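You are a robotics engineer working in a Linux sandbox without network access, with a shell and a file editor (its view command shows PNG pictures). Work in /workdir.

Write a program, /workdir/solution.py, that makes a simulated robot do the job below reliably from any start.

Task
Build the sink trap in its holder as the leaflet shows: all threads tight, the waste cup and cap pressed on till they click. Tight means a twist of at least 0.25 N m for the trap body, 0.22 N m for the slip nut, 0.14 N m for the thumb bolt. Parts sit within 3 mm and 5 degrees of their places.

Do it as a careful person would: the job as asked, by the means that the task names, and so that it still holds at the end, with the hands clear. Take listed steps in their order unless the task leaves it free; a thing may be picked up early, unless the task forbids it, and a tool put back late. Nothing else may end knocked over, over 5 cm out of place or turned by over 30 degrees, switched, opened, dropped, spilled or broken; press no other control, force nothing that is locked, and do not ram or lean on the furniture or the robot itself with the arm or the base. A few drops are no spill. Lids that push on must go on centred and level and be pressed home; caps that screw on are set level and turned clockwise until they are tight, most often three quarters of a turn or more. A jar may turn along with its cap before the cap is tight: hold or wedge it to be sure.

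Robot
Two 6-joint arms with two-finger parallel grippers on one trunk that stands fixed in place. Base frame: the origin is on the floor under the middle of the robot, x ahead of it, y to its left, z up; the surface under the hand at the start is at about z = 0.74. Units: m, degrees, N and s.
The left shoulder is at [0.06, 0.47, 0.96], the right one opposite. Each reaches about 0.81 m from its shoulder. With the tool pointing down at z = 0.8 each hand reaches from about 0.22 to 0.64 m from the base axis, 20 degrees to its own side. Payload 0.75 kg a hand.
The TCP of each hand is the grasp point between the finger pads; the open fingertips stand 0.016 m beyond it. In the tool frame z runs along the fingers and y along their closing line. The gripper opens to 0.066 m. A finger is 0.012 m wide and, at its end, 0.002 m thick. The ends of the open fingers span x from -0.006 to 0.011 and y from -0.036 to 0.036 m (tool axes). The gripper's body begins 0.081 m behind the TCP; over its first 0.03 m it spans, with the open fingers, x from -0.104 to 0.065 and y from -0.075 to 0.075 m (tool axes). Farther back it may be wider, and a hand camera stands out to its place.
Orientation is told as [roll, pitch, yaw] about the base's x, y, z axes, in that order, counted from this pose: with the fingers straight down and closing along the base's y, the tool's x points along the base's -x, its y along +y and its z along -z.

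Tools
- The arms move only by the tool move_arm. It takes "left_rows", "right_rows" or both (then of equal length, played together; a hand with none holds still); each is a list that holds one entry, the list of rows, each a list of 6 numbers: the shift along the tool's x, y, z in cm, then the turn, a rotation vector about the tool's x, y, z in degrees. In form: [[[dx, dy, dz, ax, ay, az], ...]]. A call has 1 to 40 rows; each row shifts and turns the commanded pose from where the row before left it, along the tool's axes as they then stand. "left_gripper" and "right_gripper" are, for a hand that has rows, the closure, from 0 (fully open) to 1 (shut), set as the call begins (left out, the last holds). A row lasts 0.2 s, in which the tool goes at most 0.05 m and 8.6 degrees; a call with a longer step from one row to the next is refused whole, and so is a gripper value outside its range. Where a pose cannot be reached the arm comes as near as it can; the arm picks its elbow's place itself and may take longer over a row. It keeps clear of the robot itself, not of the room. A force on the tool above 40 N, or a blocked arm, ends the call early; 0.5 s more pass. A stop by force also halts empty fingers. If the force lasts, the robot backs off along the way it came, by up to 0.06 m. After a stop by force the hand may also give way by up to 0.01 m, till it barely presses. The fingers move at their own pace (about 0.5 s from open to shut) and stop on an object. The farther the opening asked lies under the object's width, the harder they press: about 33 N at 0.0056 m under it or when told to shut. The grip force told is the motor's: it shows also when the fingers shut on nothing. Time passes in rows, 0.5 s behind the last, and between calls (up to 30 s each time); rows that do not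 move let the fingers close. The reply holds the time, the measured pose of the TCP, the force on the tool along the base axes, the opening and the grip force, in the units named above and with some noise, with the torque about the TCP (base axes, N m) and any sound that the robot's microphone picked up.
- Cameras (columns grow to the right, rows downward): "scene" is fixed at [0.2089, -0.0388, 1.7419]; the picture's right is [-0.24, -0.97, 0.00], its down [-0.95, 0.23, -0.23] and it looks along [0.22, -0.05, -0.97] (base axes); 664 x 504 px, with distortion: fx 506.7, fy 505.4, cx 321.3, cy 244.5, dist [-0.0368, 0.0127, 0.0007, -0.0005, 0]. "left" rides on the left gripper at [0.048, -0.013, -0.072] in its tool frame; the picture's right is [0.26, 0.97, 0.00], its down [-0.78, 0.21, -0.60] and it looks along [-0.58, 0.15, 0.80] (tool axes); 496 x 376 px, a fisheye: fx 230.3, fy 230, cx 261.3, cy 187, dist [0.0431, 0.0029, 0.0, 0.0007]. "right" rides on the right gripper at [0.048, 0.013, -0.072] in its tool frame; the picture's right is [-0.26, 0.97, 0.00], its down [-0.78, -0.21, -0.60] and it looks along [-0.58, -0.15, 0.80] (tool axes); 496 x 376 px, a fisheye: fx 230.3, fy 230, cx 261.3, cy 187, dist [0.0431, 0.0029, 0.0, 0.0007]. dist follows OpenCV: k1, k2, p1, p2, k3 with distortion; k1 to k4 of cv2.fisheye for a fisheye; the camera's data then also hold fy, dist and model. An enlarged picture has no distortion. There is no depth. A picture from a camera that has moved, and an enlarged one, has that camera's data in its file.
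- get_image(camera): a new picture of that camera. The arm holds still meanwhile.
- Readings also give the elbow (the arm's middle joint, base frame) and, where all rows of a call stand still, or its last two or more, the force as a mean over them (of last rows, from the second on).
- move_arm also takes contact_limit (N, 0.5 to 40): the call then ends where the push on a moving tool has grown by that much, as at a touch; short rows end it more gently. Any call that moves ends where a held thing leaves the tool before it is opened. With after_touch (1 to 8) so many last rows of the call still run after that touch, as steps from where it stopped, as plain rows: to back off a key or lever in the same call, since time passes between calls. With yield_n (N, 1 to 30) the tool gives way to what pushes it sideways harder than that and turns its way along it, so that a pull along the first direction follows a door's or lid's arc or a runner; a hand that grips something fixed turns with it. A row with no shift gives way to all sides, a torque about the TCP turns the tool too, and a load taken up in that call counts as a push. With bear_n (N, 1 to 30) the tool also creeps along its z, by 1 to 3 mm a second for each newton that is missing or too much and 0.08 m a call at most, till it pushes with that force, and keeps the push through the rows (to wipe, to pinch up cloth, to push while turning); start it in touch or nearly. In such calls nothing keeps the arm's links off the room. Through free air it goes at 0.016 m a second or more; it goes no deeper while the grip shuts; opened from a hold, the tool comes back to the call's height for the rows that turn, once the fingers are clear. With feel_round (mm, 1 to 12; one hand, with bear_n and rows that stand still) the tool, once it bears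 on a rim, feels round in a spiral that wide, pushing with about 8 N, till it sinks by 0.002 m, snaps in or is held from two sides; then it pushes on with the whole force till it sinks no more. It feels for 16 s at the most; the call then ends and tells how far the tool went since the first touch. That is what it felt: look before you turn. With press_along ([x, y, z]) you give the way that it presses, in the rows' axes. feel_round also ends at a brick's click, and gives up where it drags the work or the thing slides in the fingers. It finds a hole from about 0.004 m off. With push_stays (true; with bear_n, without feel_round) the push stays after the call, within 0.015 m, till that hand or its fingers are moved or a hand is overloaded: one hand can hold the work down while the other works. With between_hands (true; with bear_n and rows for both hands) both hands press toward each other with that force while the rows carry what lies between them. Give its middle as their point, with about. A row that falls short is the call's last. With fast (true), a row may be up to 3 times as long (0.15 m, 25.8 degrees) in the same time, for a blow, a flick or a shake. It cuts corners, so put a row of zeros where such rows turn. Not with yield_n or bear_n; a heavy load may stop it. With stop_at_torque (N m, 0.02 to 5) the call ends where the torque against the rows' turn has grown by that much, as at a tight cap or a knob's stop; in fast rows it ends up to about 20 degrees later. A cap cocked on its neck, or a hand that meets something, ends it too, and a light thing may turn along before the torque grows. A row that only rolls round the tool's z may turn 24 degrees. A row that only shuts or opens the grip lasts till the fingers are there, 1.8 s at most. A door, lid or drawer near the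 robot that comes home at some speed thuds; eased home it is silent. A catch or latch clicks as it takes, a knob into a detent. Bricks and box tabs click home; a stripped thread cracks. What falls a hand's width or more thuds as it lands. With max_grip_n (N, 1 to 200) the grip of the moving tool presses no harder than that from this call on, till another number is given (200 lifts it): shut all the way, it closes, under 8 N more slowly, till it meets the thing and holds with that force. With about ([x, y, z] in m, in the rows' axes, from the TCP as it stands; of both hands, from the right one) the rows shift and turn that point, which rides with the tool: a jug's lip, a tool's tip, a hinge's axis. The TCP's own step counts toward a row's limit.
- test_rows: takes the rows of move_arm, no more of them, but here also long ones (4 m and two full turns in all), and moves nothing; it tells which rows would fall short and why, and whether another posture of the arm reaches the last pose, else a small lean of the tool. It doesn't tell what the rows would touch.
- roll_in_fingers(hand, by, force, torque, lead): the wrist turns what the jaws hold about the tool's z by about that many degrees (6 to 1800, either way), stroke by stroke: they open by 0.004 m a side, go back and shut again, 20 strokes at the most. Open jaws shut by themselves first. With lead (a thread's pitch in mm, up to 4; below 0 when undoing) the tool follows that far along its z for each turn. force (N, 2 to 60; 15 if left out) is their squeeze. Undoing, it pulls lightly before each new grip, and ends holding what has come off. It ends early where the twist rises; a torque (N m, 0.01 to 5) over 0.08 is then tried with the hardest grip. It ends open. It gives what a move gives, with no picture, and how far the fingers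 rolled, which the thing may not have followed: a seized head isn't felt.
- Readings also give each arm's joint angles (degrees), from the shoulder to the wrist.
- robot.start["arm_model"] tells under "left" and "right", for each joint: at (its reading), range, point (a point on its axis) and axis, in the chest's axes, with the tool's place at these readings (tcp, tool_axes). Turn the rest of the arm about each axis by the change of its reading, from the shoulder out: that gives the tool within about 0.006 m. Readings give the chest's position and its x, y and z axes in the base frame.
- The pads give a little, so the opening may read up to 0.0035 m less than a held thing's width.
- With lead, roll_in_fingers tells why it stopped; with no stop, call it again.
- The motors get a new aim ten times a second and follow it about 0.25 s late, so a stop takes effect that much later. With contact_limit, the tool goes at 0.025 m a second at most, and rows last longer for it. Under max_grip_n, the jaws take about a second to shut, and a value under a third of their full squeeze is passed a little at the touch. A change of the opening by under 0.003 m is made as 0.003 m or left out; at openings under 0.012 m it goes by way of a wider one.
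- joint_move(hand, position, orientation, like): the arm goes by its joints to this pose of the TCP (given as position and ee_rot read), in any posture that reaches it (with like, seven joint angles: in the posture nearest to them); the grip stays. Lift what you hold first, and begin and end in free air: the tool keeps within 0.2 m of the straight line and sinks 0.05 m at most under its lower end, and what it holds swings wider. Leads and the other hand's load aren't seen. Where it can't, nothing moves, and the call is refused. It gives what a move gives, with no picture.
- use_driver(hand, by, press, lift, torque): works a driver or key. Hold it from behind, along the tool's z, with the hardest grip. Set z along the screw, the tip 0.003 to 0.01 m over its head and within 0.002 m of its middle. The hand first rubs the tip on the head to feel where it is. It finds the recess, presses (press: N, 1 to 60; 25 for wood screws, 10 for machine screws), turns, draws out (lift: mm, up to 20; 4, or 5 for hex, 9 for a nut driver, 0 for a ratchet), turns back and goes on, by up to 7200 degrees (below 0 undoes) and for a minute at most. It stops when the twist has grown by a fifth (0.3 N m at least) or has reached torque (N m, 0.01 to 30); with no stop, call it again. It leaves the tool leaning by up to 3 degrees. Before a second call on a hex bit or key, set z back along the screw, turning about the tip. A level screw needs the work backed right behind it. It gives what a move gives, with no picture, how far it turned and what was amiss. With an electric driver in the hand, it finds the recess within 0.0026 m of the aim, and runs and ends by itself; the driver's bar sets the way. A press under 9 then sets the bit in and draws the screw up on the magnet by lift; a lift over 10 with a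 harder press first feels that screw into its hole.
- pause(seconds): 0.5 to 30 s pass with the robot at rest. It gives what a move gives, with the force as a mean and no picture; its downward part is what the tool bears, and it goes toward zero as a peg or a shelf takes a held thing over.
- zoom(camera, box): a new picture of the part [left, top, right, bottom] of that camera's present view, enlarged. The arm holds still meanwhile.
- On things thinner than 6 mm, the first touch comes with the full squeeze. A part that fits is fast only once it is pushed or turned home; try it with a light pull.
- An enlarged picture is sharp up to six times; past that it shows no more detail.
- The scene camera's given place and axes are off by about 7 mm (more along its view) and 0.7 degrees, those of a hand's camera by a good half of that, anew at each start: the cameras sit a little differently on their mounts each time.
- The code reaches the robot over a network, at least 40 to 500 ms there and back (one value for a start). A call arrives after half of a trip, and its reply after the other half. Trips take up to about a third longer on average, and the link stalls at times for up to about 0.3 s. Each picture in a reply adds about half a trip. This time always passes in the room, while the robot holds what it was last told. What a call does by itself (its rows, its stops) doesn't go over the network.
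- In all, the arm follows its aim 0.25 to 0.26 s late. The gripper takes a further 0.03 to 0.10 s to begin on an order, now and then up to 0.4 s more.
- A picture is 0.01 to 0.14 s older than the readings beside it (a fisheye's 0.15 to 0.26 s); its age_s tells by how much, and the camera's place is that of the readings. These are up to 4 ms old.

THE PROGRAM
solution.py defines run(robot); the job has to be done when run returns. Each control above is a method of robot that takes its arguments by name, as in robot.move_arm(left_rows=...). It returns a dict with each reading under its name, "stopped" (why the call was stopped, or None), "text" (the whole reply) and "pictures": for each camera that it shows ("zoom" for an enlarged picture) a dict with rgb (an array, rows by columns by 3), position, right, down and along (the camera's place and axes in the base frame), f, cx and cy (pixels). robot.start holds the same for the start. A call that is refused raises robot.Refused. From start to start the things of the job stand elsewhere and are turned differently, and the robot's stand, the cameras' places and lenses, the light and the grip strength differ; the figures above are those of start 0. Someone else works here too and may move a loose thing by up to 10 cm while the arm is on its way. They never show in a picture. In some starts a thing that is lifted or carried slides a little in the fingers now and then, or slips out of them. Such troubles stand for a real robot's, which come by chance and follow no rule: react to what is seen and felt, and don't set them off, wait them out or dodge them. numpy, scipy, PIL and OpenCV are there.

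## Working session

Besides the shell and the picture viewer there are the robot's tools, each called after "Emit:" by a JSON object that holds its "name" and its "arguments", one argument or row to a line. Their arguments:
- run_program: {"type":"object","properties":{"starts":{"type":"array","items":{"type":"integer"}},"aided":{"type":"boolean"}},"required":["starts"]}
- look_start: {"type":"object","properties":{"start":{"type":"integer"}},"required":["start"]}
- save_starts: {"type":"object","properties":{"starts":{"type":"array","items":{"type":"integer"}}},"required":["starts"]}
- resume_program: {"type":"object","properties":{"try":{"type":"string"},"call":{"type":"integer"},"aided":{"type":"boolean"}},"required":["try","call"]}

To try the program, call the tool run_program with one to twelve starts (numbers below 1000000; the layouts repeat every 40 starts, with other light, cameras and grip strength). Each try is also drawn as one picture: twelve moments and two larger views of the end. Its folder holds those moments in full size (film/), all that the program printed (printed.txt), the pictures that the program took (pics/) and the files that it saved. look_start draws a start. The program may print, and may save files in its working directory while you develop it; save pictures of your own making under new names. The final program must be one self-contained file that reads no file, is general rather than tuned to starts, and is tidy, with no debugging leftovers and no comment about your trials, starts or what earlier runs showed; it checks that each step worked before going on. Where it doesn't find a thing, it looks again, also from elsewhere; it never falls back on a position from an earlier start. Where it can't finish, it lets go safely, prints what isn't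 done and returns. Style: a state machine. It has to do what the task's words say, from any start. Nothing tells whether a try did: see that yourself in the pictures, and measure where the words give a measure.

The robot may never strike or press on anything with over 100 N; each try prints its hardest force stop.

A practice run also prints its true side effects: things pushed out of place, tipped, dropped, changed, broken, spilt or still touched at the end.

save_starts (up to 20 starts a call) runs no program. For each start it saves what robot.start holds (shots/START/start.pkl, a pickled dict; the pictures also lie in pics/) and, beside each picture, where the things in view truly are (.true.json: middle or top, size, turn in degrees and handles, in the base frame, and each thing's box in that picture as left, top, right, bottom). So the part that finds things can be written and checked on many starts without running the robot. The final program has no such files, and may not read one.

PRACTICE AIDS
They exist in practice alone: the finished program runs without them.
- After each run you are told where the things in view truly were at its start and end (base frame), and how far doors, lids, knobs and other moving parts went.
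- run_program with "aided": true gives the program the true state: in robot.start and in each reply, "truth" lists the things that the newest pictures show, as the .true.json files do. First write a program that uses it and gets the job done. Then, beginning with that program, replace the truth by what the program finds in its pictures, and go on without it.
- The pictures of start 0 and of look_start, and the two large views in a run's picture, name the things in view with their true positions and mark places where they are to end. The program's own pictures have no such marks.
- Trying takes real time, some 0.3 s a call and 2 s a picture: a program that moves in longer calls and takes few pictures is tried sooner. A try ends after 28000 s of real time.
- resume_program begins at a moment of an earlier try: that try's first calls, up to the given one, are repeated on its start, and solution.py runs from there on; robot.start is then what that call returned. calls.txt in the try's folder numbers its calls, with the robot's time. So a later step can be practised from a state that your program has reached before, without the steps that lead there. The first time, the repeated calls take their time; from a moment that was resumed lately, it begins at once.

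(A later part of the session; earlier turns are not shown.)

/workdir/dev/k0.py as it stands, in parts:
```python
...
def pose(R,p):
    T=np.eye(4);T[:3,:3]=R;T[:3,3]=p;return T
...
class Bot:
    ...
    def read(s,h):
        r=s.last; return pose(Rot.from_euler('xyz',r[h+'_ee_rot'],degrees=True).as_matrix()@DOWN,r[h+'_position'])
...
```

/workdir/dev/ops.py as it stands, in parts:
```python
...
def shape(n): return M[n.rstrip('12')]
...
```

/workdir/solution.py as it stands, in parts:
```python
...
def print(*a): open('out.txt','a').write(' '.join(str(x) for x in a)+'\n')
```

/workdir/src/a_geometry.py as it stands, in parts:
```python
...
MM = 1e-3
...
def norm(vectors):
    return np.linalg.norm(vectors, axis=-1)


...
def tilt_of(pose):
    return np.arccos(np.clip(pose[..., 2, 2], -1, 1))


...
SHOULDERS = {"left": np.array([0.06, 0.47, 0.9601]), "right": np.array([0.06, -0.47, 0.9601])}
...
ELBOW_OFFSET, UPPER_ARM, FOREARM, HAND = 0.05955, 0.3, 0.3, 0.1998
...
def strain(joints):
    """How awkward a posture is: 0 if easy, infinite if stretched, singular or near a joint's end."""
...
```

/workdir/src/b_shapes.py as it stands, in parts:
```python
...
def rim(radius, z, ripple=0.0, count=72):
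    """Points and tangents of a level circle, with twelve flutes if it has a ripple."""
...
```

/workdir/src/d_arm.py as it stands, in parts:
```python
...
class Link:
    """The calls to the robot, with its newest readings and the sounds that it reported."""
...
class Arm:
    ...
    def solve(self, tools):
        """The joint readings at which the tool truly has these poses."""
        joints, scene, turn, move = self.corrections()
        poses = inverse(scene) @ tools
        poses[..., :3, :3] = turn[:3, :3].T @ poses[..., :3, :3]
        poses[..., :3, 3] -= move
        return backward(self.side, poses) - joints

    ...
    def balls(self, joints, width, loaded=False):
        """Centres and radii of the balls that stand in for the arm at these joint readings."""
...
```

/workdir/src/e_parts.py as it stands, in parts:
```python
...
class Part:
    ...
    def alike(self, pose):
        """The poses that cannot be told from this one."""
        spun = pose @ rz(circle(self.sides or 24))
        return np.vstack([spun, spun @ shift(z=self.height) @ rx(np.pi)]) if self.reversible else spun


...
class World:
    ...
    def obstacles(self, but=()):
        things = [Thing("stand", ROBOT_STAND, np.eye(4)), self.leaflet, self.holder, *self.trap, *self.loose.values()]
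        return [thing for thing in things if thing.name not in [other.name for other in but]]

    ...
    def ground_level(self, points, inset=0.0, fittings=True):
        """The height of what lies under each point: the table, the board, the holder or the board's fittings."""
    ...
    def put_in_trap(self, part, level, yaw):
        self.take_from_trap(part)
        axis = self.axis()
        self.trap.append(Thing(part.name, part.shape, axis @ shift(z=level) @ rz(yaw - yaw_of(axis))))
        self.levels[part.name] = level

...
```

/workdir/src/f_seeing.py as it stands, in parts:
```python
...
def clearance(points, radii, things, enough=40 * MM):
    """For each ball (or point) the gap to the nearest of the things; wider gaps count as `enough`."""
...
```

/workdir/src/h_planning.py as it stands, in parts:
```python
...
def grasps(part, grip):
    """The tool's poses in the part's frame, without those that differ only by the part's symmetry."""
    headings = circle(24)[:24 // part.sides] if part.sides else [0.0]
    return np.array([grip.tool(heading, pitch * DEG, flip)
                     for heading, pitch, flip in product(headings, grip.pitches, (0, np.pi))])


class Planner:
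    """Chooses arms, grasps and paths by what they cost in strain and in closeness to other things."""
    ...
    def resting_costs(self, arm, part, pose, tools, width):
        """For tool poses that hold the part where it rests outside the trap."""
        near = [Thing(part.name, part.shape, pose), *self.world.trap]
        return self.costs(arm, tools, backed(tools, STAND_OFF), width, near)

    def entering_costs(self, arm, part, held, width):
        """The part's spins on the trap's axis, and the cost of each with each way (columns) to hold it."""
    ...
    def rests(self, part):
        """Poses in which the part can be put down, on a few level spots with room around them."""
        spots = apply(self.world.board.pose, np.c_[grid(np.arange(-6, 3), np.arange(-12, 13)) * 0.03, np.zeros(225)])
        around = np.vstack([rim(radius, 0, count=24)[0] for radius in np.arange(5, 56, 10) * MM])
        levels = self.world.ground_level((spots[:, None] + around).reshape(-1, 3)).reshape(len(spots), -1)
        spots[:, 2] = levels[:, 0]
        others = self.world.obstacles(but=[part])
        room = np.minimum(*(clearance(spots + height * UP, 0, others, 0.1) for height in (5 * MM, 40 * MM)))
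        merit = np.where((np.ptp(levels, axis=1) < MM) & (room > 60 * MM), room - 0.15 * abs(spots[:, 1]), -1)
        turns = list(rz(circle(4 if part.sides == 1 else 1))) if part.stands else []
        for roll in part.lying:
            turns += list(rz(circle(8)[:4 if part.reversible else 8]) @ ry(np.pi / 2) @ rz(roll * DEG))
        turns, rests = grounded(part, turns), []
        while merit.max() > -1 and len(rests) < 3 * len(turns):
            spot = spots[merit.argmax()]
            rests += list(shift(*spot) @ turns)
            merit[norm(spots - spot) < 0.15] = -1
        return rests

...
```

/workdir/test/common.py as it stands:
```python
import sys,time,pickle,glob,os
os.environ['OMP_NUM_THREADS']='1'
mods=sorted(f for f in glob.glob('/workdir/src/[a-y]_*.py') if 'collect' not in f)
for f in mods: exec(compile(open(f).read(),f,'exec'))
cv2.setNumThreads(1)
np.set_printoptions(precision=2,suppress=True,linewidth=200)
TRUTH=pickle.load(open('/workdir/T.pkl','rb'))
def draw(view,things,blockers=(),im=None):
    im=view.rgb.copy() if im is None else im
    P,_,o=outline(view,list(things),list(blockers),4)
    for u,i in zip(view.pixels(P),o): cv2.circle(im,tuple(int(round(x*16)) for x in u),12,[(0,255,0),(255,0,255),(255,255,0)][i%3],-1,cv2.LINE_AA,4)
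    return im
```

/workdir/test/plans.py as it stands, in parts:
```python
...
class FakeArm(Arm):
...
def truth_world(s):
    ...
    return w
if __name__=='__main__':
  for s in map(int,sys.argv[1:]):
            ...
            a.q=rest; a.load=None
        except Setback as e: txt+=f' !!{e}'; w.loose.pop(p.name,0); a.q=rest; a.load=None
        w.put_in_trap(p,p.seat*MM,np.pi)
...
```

```bash
cd /workdir; (python3 test/plans.py $(seq 6 22) > /tmp/p1.txt & python3 test/plans.py $(seq 23 39) > /tmp/p2.txt; wait); cat /tmp/p1.txt /tmp/p2.txt | sed 's/[vw]*|/|/g; s/|rin [LR][0-9]*f*:0\.[0-9]//g; s/|[a-z]* [LR][0-9]*:[01]\.[0-9]|/|/g; s/|[a-z]* [LR][0-9]*:[01]\.[0-9]|/|/g'
```

```text
6 [45 -6] 6s cup L36:0.1|bod L68:3.0ww [R28 120 3.0]|nut R20:0.5vww [R28 120 3.1]|bol R124f>lie>R52:0.8w H68f [R44 110 3.7]|cap R36:0.0ww
7 [ 45 -12] 7s cup R36:0.1|bod L124f>lie>L52:2.4ww [R28 120 3.0]|nut R28:0.1vww [R28 120 3.0]|bol R68f:3.5vww H68f [R36 90 4.2]|cap R28:0.1w
8 [45  4] 5s cup L36:0.0|bod L36:0.0w [L28 120 3.2]|nut L36:0.0w [L36 120 3.2]|bol R124>lie>R52:0.9w H68f [L44 100 3.9]|cap R36:0.4w
9 [45 -6] 8s cup L36:0.1|bod L100>lie>L44:1.0w [R28 120 3.0]|nut R36:0.1vw [R28 120 3.1]|bol L124f>lie>L52:0.8w H68f [R44 110 3.7]|cap R36:0.0w
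10 [45 -6] 6s cup L36:0.1|bod L124>lie>R52:1.8w [R28 120 3.0]|nut R28:0.1vww [R28 120 3.1]|bol L68:2.8ww H68f [R44 110 3.7]|cap R28:0.1w
11 [50  4] 3s cup L36:0.0|bod L60:1.6w [L36 100 3.8]|nut L36:0.0w [L36 100 4.1]|bol R52:2.3w H68 [L44 80 5.3]|cap R44:1.0w
12 [45 -2] 4s cup L36:0.0|bod L44:0.6w [R36 120 3.2]|nut L36:0.0w [R36 110 3.5]|bol R60f:3.5 !!the right arm finds no free way H68f [R44 90 4.5]|cap R28:0.2w
13 [50 -2] 7s cup L36:0.1|bod L100>lie>L44:0.9w [R36 90 4.3]|nut R36:0.0w [R44 110 4.8]|bol R90>lie>R52:0.8ww H68 [R44 80 5.5]|cap R36:0.2vw
14 [ 50 -12] 8s cup R36:0.8|bod L112>lie>L52:3.7w [R28 120 3.0]|tub L60:2.7|nut R36:0.0w [R28 120 3.1]|bol L100>lie>L60:3.6w H80 [R44 100 4.3]|cap R36:0.2w
15 [45 -6] 4s cup L36:0.1|bod L68:6.6w [R28 120 3.0]|nut R28:0.1vw [R28 120 3.1]|bol  !!no hand can take it from where it lies H68f [R44 110 3.7]|cap R36:0.0w
16 [50 -6] 4s cup L44:1.1|bod L52:2.4w [R36 120 3.3]|nut R36:0.0ww [R36 110 3.5]|bol R100>lie>R52:0.8ww H80f [R44 110 3.9]|cap R36:0.1w
17 [45 -6] 7s cup L36:0.1|bod L112f>lie>R52:1.6vww [R28 120 3.0]|nut L44:0.8w [R28 120 3.1]|str R36:0.0 !!the right arm finds no free way|bol R68f:4.0vww H68f [R44 110 3.7]|cap R28:0.1w
18 [50 -2] 5s cup L36:0.0|bod L44f>up>L36:0.2w [R36 90 4.3]|nut L36:0.4w [R44 110 4.8]|bol L60f:3.3vww H68 [R44 80 5.5]|cap R36:0.9w
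19 [ 50 -12] 6s cup R36:0.8|bod L80f>lie>R52:1.3ww [R28 120 3.0]|tub L60:2.7|nut R36:0.0vww [R28 120 3.1]|bol R60f:3.2 !!the right arm finds no free way H80 [R44 100 4.3]|cap R28:0.1w
20 [45 -6] 8s cup L36:0.1|bod L44>up>L36:0.3w [R28 120 3.0]|nut R20:0.5w [R28 120 3.1]|cup R36:0.0 !!the right arm finds no free way|bol L52:0.8ww H68f [R44 110 3.7]|cap R28:0.1w
21 [50 -2] 5s cup L36:0.1|bod L100f>lie>L44:9.7ww(off) [R36 90 4.3]|nut R36:0.0vw [R44 110 4.8]|bol L60:1.9vww H68 [R44 80 5.5]|cap R36:0.2w
22 [45 -6] 4s cup L36:0.0|bod L68:5.7w [R28 120 3.0]|nut R36:0.0w [R28 120 3.1]|bol R100>lie>R52:0.6ww H68f [R44 110 3.7]|cap R36:0.3w
23 [ 50 -12] 8s cup R36:0.3|bod L90>lie>R52f:2.7w [R28 120 3.0]|nut R36:0.0w [R28 120 3.1]|bol  !!no hand can take it from where it lies H80 [R44 100 4.3]|cap R36:0.0w
24 [50 -2] 5s cup L36:0.1|bod L44:0.9w [R36 90 4.3]|nut L36:0.4w [R44 110 4.8]|bol R80f>lie>R52:0.8ww H68 [R44 80 5.5]|cap R44:0.4ww
25 [ 50 -12] 6s cup R44:1.2|bod L124f>lie>L52:3.7ww [R28 120 3.0]|tub L60:2.7|nut R36:0.0ww [R28 120 3.1]|bol R52f:2.2 !!the right arm finds no free way H80 [R44 100 4.3]|cap R36:0.2w
26 [55  4] 4s cup L36:0.0|bod L36:0.3w [L44 90 5.0]|nut L44:0.8vw [L44 80 5.4]|bol R80f>lie>R52:1.8w H80 [L52 80 6.2]|cap R52:2.1ww
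27 [ 45 -16] 4s cup R36:0.0|bod R60:1.1ww [R28 120 3.1]|nut R36:0.0vw [R28 120 3.1]|bol R60:1.1ww H80f [R36 120 3.0]|cap R28:0.1w
28 [50 -2] 5s cup L36:0.1|bod L112>lie>L52:10.2ww(off) [R36 90 4.3]|nut R36:0.0vw [R44 110 4.8]|bol R52:0.8ww H68 [R44 80 5.5]|cap R36:0.2w
29 [50 -2] 5s cup L36:0.1|bod L124>lie>L44:0.9w [R36 90 4.3]|nut R36:0.0w [R44 110 4.8]|bol L52f:2.5ww H68 [R44 80 5.5]|cap R36:0.2w
30 [50 -2] 5s cup L36:0.1|bod L60:4.6w [R36 90 4.3]|nut L36:0.7w [R44 110 4.8]|bol R100>lie>R52:0.8ww H68 [R44 80 5.5]|cap R36:0.5w
31 [ 55 -12] 8s cup R52:2.3|bod L112>lie>L80>lie>R52f:3.1ww [R36 110 3.4]|was  !!no hand can take it from where it lies|nut R36:0.0ww [R36 110 3.7]|bol R52:0.6w H80f [R44 80 5.1]|cap R36:0.0w
32 [50 -6] 3s cup L44:0.8|bod L44:1.3w [R36 120 3.3]|nut R36:0.1w [R36 110 3.5]|bol R52:0.8 !!the right arm finds no free way H80f [R44 110 3.9]|cap R36:0.5w
33 [50 -2] 5s cup L36:0.0|bod L44f>up>L36:0.1w [R36 90 4.3]|nut R36:0.1w [R44 110 4.8]|bol L52:0.8ww H68 [R44 80 5.5]|cap R36:0.2w
34 [45 -2] 6s cup L36:0.0|bod L68>up>L36:0.0w [R36 120 3.2]|nut R36:0.0w [R36 110 3.5]|bol L52:0.8w H68f [R44 90 4.5]|cap R36:0.0w
35 [45 -6] 4s cup L36:0.1|bod L52:3.8w [R28 120 3.0]|nut R36:0.0vww [R28 120 3.1]|bol R52:0.8ww H68f [R44 110 3.7]|cap R28:0.1w
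36 [ 50 -12] 4s cup R36:0.8|bod L52:4.6w [R28 120 3.0]|nut R36:0.2w [R28 120 3.1]|bol  !!no hand can take it from where it lies H80 [R44 100 4.3]|cap R28:0.1w
37 [50 -2] 6s cup L36:0.1|bod L124f>lie>L44:0.9ww [R36 90 4.3]|nut R36:0.0ww [R44 110 4.8]|bol R60:1.4ww H68 [R44 80 5.5]|cap R44:0.2ww
38 [45 -2] 7s cup L36:0.0|bod L112>lie>R44:2.1ww [R36 120 3.2]|nut R36:0.0w [R36 110 3.5]|bol R80f>lie>R52:0.6ww H68f [R44 90 4.5]|cap R36:0.3w
39 [ 50 -12] 6s cup R36:0.8|bod L100f>lie>R52:1.3ww [R28 120 3.0]|nut R36:0.1w [R28 120 3.1]|bol L60:3.6w H80 [R44 100 4.3]|cap R36:0.0ww
```

```bash
cd /workdir; cat > /tmp/dbg.py <<'E'
import sys; args=sys.argv[1:]; sys.argv=['x']
exec(open('/workdir/test/plans.py').read().split("if __name__")[0])
for s,n in ((15,9),(23,9),(36,9),(31,4)):
    w=truth_world(s); link=Link(FakeRobot); arms=[FakeArm(link,h) for h in SHOULDERS]; P=Planner(w,arms)
    for p in STEPS[:n]: w.loose.pop(p.name); w.put_in_trap(p,p.seat*MM,np.pi)
    p=STEPS[n]; pose=w.loose[p.name].pose; print(s,p.name,pose[:3,3],pose[:3,2], 'holder',w.holder.pose[:3,3],'leaf',w.leaflet.pose[:3,3])
    for a in arms:
      for g in p.grips:
        tools=(p.alike(pose)[:,None]@grasps(p,g)).reshape(-1,4,4)
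        t=P.resting_costs(a,p,pose,tools,g.opening); e=P.entering_costs(a,p,grasps(p,g),g.width*MM)[1]
        j=a.solve(tools); st=strain(j)+np.where(np.pi-tilt_of(tools)<STEEPEST,0,np.inf); k=np.nanargmin(st)
        print(' ',a.side,round(t.min(),1),round(e.min(),1),round(st.min(),1), np.degrees(j[k]).round(), np.isfinite(st).sum(), np.nanmin(norm(tools[:,:3,3]-HAND*tools[:,:3,2]-SHOULDERS[a.side])[np.pi-tilt_of(tools)<STEEPEST]).round(3))
        if np.isfinite(st.min()):
          c,r=a.balls(j[k],g.opening); print('     ',[(t.name,clearance(c,r,[t]).min().round(4)) for t in w.obstacles() if clearance(c,r,[t]).min()<.02], (c[:,2]-r-w.ground_level(c)).min().round(4))
E
python3 /tmp/dbg.py
```

```text
15 thumb bolt [ 0.29 -0.22  0.76] [-0.74  0.67  0.  ] holder [ 0.45 -0.07  0.75] leaf [ 0.6  -0.07  0.74]
  left inf 0.5 0.1 [ -64.   65.   63. -102.   32.   47.] 28 0.518
      [('stand', np.float64(0.0072)), ('trap body', np.float64(0.002)), ('thumb bolt', np.float64(0.0092))] -0.0211
  left inf inf inf [-87.  nan  nan  nan  nan  nan] 0 0.604
  right inf 0.0 0.0 [ 88.  45. 129. -88.  70.  62.] 97 0.225
      [('stand', np.float64(-0.0928)), ('thumb bolt', np.float64(0.0092))] -0.025
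  right 0.0 inf 0.0 [ 16.  45. 124.  78.  70. -38.] 107 0.186
      [('thumb bolt', np.float64(0.0092)), ('waste cap', np.float64(-0.0234))] -0.038
23 thumb bolt [ 0.31 -0.32  0.77] [ 0.57  0.72 -0.41] holder [ 0.5  -0.12  0.75] leaf [ 0.65 -0.13  0.74]
  left inf 3.6 inf [-58.  nan  nan  nan  nan  nan] 0 0.633
  left inf inf inf [-78.  nan  nan  nan  nan  nan] 0 0.632
  right inf 0.0 0.0 [ 55.  57.  87. -35.  99.  22.] 31 0.45
      [('holder', np.float64(0.0151)), ('thumb bolt', np.float64(0.0092))] -0.0458
  right 0.0 inf 0.0 [ 71.  43. 134. -85.  68.  68.] 128 0.173
      [('stand', np.float64(-0.048)), ('thumb bolt', np.float64(0.0093))] -0.0176
36 thumb bolt [ 0.39 -0.17  0.76] [0.3  0.95 0.  ] holder [ 0.5  -0.12  0.75] leaf [ 0.66 -0.18  0.74]
  left inf 3.6 0.0 [-51.  63.  63. -90.  31. -34.] 22 0.511
      [('holder', np.float64(0.0139)), ('trap body', np.float64(0.0152)), ('thumb bolt', np.float64(0.0092))] -0.0306
  left inf inf inf [-49.  nan  nan  nan  nan  nan] 0 0.558
  right inf 0.0 0.0 [ 66.  60.  72. -57.  84.  33.] 17 0.513
      [('thumb bolt', np.float64(0.0093))] -0.0121
  right 0.5 inf 0.0 [ 67.  52.  90. -67.  71.  44.] 98 0.303
      [('stand', np.float64(0.0027)), ('thumb bolt', np.float64(0.0094))] -0.0112
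31 red washer [0.5  0.11 0.75] [0. 0. 1.] holder [ 0.55 -0.12  0.75] leaf [ 0.7  -0.12  0.74]
  left 0.0 6.1 0.0 [-27.  57.  62. -41.  64. 105.] 171 0.393
      [('red washer', np.float64(0.009))] 0.0017
  right inf 0.0 inf [51. nan nan nan nan nan] 0 0.55
```

```bash
cd /workdir; cat > /tmp/dbg.py <<'E'
import sys; args=sys.argv[1:]; sys.argv=['x']
exec(open('/workdir/test/plans.py').read().split("if __name__")[0])
for s,n in ((15,9),(23,9),(36,9),(31,4)):
    w=truth_world(s); link=Link(FakeRobot); arms=[FakeArm(link,h) for h in SHOULDERS]; P=Planner(w,arms)
    for p in STEPS[:n]: w.loose.pop(p.name); w.put_in_trap(p,p.seat*MM,np.pi)
    p=STEPS[n]; pose=w.loose[p.name].pose; print(s,p.name,pose[:3,3],pose[:3,2], 'holder',w.holder.pose[:3,3],'leaf',w.leaflet.pose[:3,3])
    R=P.rests(p); print(len(R), [r[:3,3].round(2) for r in R[::max(1,len(R)//3)]])
    for a in arms:
      for g in p.grips:
        print(a.side,g.pitches); print('  here',P.resting_costs(a,p,pose,p.alike(pose)[:,None]@grasps(p,g),g.opening).min(0).round(1))
        if R: print('  rest',np.min([P.resting_costs(a,p,r,p.alike(r)[:,None]@grasps(p,g),g.opening).min(0) for r in R],0).round(1))
        print('  ent ',P.entering_costs(a,p,grasps(p,g),g.width*MM)[1].min(0).round(1))
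E
python3 /tmp/dbg.py
```

```text
15 thumb bolt [ 0.29 -0.22  0.76] [-0.74  0.67  0.  ] holder [ 0.45 -0.07  0.75] leaf [ 0.6  -0.07  0.74]
24 [array([0.46, 0.12, 0.76]), array([0.43, 0.26, 0.75]), array([0.28, 0.3 , 0.75])]
left (8, 20, 28, 36, 44, 52, 60, 68)
  here [inf inf inf inf inf inf inf inf inf inf inf inf inf inf inf inf]
  rest [inf inf inf inf inf inf inf 0.7 inf 0.3 0.  0.  0.  0.  0.2 0.2]
  ent  [inf inf inf inf inf inf 3.8 inf 0.5 3.2 0.7 2.7 2.7 3.9 2.6 4. ]
left (80, 90, 100, 112, 124, 136, 148)
  here [inf inf inf inf inf inf inf inf inf inf inf inf inf inf]
  rest [0.7 0.4 0.5 0.5 0.4 0.7 0.2 0.2 0.  0.  0.3 inf inf inf]
  ent  [inf inf inf inf inf inf inf inf inf inf inf inf inf inf]
right (8, 20, 28, 36, 44, 52, 60, 68)
  here [inf inf inf inf inf inf inf inf inf inf inf inf inf inf inf inf]
  rest [inf inf inf inf inf inf inf inf inf inf inf inf inf inf inf inf]
  ent  [inf inf 0.3 2.4 0.  1.7 0.  1.5 0.2 1.7 0.6 2.1 1.1 2.6 1.9 3.4]
right (80, 90, 100, 112, 124, 136, 148)
  here [inf 0.5 0.6 0.5 0.4 0.7 0.2 0.1 0.1 0.  0.6 inf inf inf]
  rest [inf inf inf inf inf inf inf inf inf inf inf inf inf inf]
  ent  [inf inf inf inf inf inf inf inf inf inf inf inf inf inf]
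23 thumb bolt [ 0.31 -0.32  0.77] [ 0.57  0.72 -0.41] holder [ 0.5  -0.12  0.75] leaf [ 0.65 -0.13  0.74]
24 [array([0.51, 0.06, 0.76]), array([0.48, 0.21, 0.75]), array([0.33, 0.21, 0.75])]
left (8, 20, 28, 36, 44, 52, 60, 68)
  here [inf inf inf inf inf inf inf inf inf inf inf inf inf inf inf inf]
  rest [inf inf inf inf inf inf inf 0.7 inf 0.3 0.  0.  0.  0.  0.2 0.2]
  ent  [inf inf inf inf inf inf inf inf inf inf inf inf 3.6 inf inf inf]
left (80, 90, 100, 112, 124, 136, 148)
  here [inf inf inf inf inf inf inf inf inf inf inf inf inf inf]
  rest [0.7 0.4 0.5 0.5 0.4 0.7 0.2 0.2 0.  0.  0.3 inf inf inf]
  ent  [inf inf inf inf inf inf inf inf inf inf inf inf inf inf]
right (8, 20, 28, 36, 44, 52, 60, 68)
  here [inf inf inf inf inf inf inf inf inf inf inf inf inf inf inf inf]
  rest [inf inf inf inf inf inf inf inf inf inf inf 1.1 inf inf inf inf]
  ent  [inf inf 0.4 2.5 0.  1.7 0.  1.5 0.2 1.7 0.6 2.1 1.1 2.6 1.9 3.4]
right (80, 90, 100, 112, 124, 136, 148)
  here [0.  0.7 0.  0.4 0.  0.2 0.  0.1 0.  0.  0.  0.  0.1 inf]
  rest [inf inf inf inf inf inf inf inf inf inf inf inf inf inf]
  ent  [inf inf inf inf inf inf inf inf inf inf inf inf inf inf]
36 thumb bolt [ 0.39 -0.17  0.76] [0.3  0.95 0.  ] holder [ 0.5  -0.12  0.75] leaf [ 0.66 -0.18  0.74]
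24 [array([0.51, 0.06, 0.76]), array([0.48, 0.21, 0.75]), array([0.33, 0.21, 0.75])]
left (8, 20, 28, 36, 44, 52, 60, 68)
  here [inf inf inf inf inf inf inf inf inf inf inf inf inf inf inf inf]
  rest [inf inf inf inf inf inf inf 0.7 inf 0.3 0.  0.  0.  0.  0.2 0.2]
  ent  [inf inf inf inf inf inf inf inf inf inf inf inf 3.6 inf inf inf]
left (80, 90, 100, 112, 124, 136, 148)
  here [inf inf inf inf inf inf inf inf inf inf inf inf inf inf]
  rest [0.7 0.4 0.5 0.5 0.4 0.7 0.2 0.2 0.  0.  0.3 inf inf inf]
  ent  [inf inf inf inf inf inf inf inf inf inf inf inf inf inf]
right (8, 20, 28, 36, 44, 52, 60, 68)
  here [inf inf inf inf inf inf inf inf inf inf inf inf inf inf inf inf]
  rest [inf inf inf inf inf inf inf inf inf inf inf 1.1 inf inf inf inf]
  ent  [inf inf 0.4 2.5 0.  1.7 0.  1.5 0.2 1.7 0.6 2.1 1.1 2.6 1.9 3.4]
right (80, 90, 100, 112, 124, 136, 148)
  here [inf inf inf inf 0.5 inf 0.6 0.8 1.7 1.7 0.7 inf inf inf]
  rest [inf inf inf inf inf inf inf inf inf inf inf inf inf inf]
  ent  [inf inf inf inf inf inf inf inf inf inf inf inf inf inf]
31 red washer [0.5  0.11 0.75] [0. 0. 1.] holder [ 0.55 -0.12  0.75] leaf [ 0.7  -0.12  0.74]
3 [array([0.58, 0.06, 0.75]), array([0.55, 0.21, 0.74]), array([0.4 , 0.21, 0.74])]
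left (8, 20, 28, 36, 44, 52, 60, 68)
  here [0.9 0.9 0.2 0.2 0.  0.  0.  0.  0.2 inf 0.6 inf inf inf inf inf]
  rest [0.9 0.9 0.2 0.2 0.  0.  0.  0.  0.2 inf 0.6 inf inf inf inf inf]
  ent  [inf inf inf inf inf inf inf inf inf inf inf inf 7.6 8.5 6.1 7.2]
right (8, 20, 28, 36, 44, 52, 60, 68)
  here [inf inf inf inf inf inf inf inf inf inf inf inf inf inf inf inf]
  rest [inf inf inf inf inf inf inf inf inf inf inf inf inf inf inf inf]
  ent  [inf inf 0.9 2.8 0.  1.7 0.  1.5 0.2 1.7 0.6 2.1 1.1 2.6 1.9 3.4]
```

```bash
cd /workdir; python3 - <<'E'
import re
f='src/h_planning.py'; s=open(f).read()
s=s.replace("""        around = np.vstack([rim(radius, 0, count=24)[0] for radius in np.arange(5, 56, 10) * MM])
""","""        size = norm(np.subtract(*part.shape.bounds)) / 2
        around = np.vstack([rim(radius, 0, count=24)[0] for radius in np.linspace(0, size + 8 * MM, 6)])
""")
s=s.replace("(room > 60 * MM), room","(room > size + 15 * MM), room")
s=s.replace("len(rests) < 3 * len(turns)","len(rests) < 7 * len(turns)").replace("merit[norm(spots - spot) < 0.15] = -1","merit[norm(spots - spot) < 0.13] = -1")
open(f,'w').write(s)
E
cat > /tmp/dbg.py <<'E'
import sys; args=sys.argv[1:]; sys.argv=['x']+args
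src=open('/workdir/test/plans.py').read()
src=src.replace("except Setback as e: txt+=f' !!{e}'; w.loose.pop","except Setback as e: why(a,w); txt+=f' !!{e}'; w.loose.pop")
src=src.replace("if __name__==","""
_r=Planner.route
def route(self,arm,goal):
    global G; G=goal; return _r(self,arm,goal)
Planner.route=route
def why(a,w):
    for nm,j in (('start',a.q),('goal',G)):
        c,r=a.balls(j,a.width,loaded=True); print(nm,bool(a.load),np.degrees(j).round(),[(t.name,float((clearance(c,r,[t])-.3*r).min().round(4)),int((clearance(c,r,[t])-.3*r).argmin())) for t in w.obstacles() if (clearance(c,r,[t])-.3*r).min()<.002], (c[:,2]-1.3*r-w.ground_level(c)).min().round(4))
if __name__==""")
exec(src)
E
python3 /tmp/dbg.py 12 17 19 20 25 32 15 23 36 31 | sed 's/[vw]*|/|/g; s/|rin [LR][0-9]*f*:0\.[0-9]//g; s/|[a-z]* [LR][0-9]*:[01]\.[0-9]|/|/g; s/|[a-z]* [LR][0-9]*:[01]\.[0-9]|/|/g'
```

```text
start False [ -9.  -9. 106.   2.  73. -10.] [] 0.2753
goal False [ 52.  46.  69. -12.  93. 159.] [('waste cup', 0.0014, 49), ('upper sealing ring', 0.0004, 49), ('waste strainer', -0.0016, 49)] 0.0576
12 [45 -2] 4s cup L36:0.0|bod L44:0.6w [R36 120 3.2]|nut L36:0.0w [R36 110 3.5]|bol R60f:3.5 !!the right arm finds no free way H68f [R44 90 4.5]|cap R28:0.2w
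start False [ -9.  -9. 106.   2.  73. -10.] [] 0.2753
goal False [ 40.  47.  70. -32.  82. 125.] [('waste cup', -0.0106, 50), ('upper sealing ring', -0.0135, 50)] 0.062
17 [45 -6] 7s cup L36:0.1|bod L112f>lie>R52:1.6vww [R28 120 3.0]|nut L44:0.8w [R28 120 3.1]|str R36:0.0 !!the right arm finds no free way|bol R68f:4.0vww H68f [R44 110 3.7]|cap R28:0.1w
start False [ -9.  -9. 106.   2.  73. -10.] [] 0.2753
goal False [  50.   55.   53.    1.  105. -150.] [('trap body', -0.0025, 46)] 0.0467
19 [ 50 -12] 8s cup R36:0.8|bod L80f>lie>R52:1.3ww [R28 120 3.0]|tub L60:2.7|nut R36:0.0vww [R28 120 3.1]|bol R60f:3.2 !!the right arm finds no free way H80 [R44 100 4.3]|cap R28:0.1w
start False [ -9.  -9. 106.   2.  73. -10.] [] 0.2753
goal False [ 45.  34.  91. -45.  50.  98.] [('dip tube', -0.0045, 35), ('slip nut', 0.0019, 35)] 0.075
20 [45 -6] 11s cup L36:0.1|bod L44f>up>L36:0.3w [R28 120 3.0]|nut R20:0.5w [R28 120 3.1]|cup R36:0.0 !!the right arm finds no free way|bol L52:0.8ww H68f [R44 110 3.7]|cap R28:0.1w
start False [ -9.  -9. 106.   2.  73. -10.] [] 0.2753
goal False [ 67.  22. 122. -48.  55. 134.] [('stand', -0.0017, 44)] 0.0581
25 [ 50 -12] 7s cup R44:1.2|bod L124f>lie>L52:3.7ww [R28 120 3.0]|tub L60:2.7|nut R36:0.0ww [R28 120 3.1]|bol R52f:2.2 !!the right arm finds no free way H80 [R44 100 4.3]|cap R36:0.2w
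start False [ -9.  -9. 106.   2.  73. -10.] [] 0.2753
goal False [ 39.  48.  70. -16.  96. -23.] [('trap body', -0.0026, 39), ('waste cup', -0.0075, 50), ('upper sealing ring', -0.0089, 50), ('waste strainer', -0.0112, 50)] 0.0524
32 [50 -6] 4s cup L44:0.8|bod L44:1.3w [R36 120 3.3]|nut R36:0.1w [R36 110 3.5]|bol R52:0.8 !!the right arm finds no free way H80f [R44 110 3.9]|cap R36:0.5w
15 [45 -6] 7s cup L36:0.1|bod L68:6.6w [R28 120 3.0]|nut R28:0.1vw [R28 120 3.1]|bol R124f>lie>R52:0.6w H68f [R44 110 3.7]|cap R36:0.0w
start False [ -9.  -9. 106.   2.  73. -10.] [] 0.2753
goal False [ 51.  45.  77. -23.  89. -33.] [('trap body', -0.0013, 28)] 0.0524
23 [ 50 -12] 15s cup R36:0.3|bod L90>lie>R52f:2.7w [R28 120 3.0]|nut R36:0.0w [R28 120 3.1]|bol R124>lie>R52:0.6 !!the right arm finds no free way H80 [R44 100 4.3]|cap R36:0.0w
36 [ 50 -12] 10s cup R36:0.8|bod L52:4.6w [R28 120 3.0]|nut R36:0.2w [R28 120 3.1]|bol R112>lie>R52:0.6ww H80 [R44 100 4.3]|cap R28:0.1w
31 [ 55 -12] 14s cup R52:2.3|bod L112>lie>L60:16.1w(off) [R36 110 3.4]|was L36>up>R36:0.0|nut R36:0.0ww [R36 110 3.7]|bol R52:0.6w H80f [R44 80 5.1]|cap R36:0.0w
```

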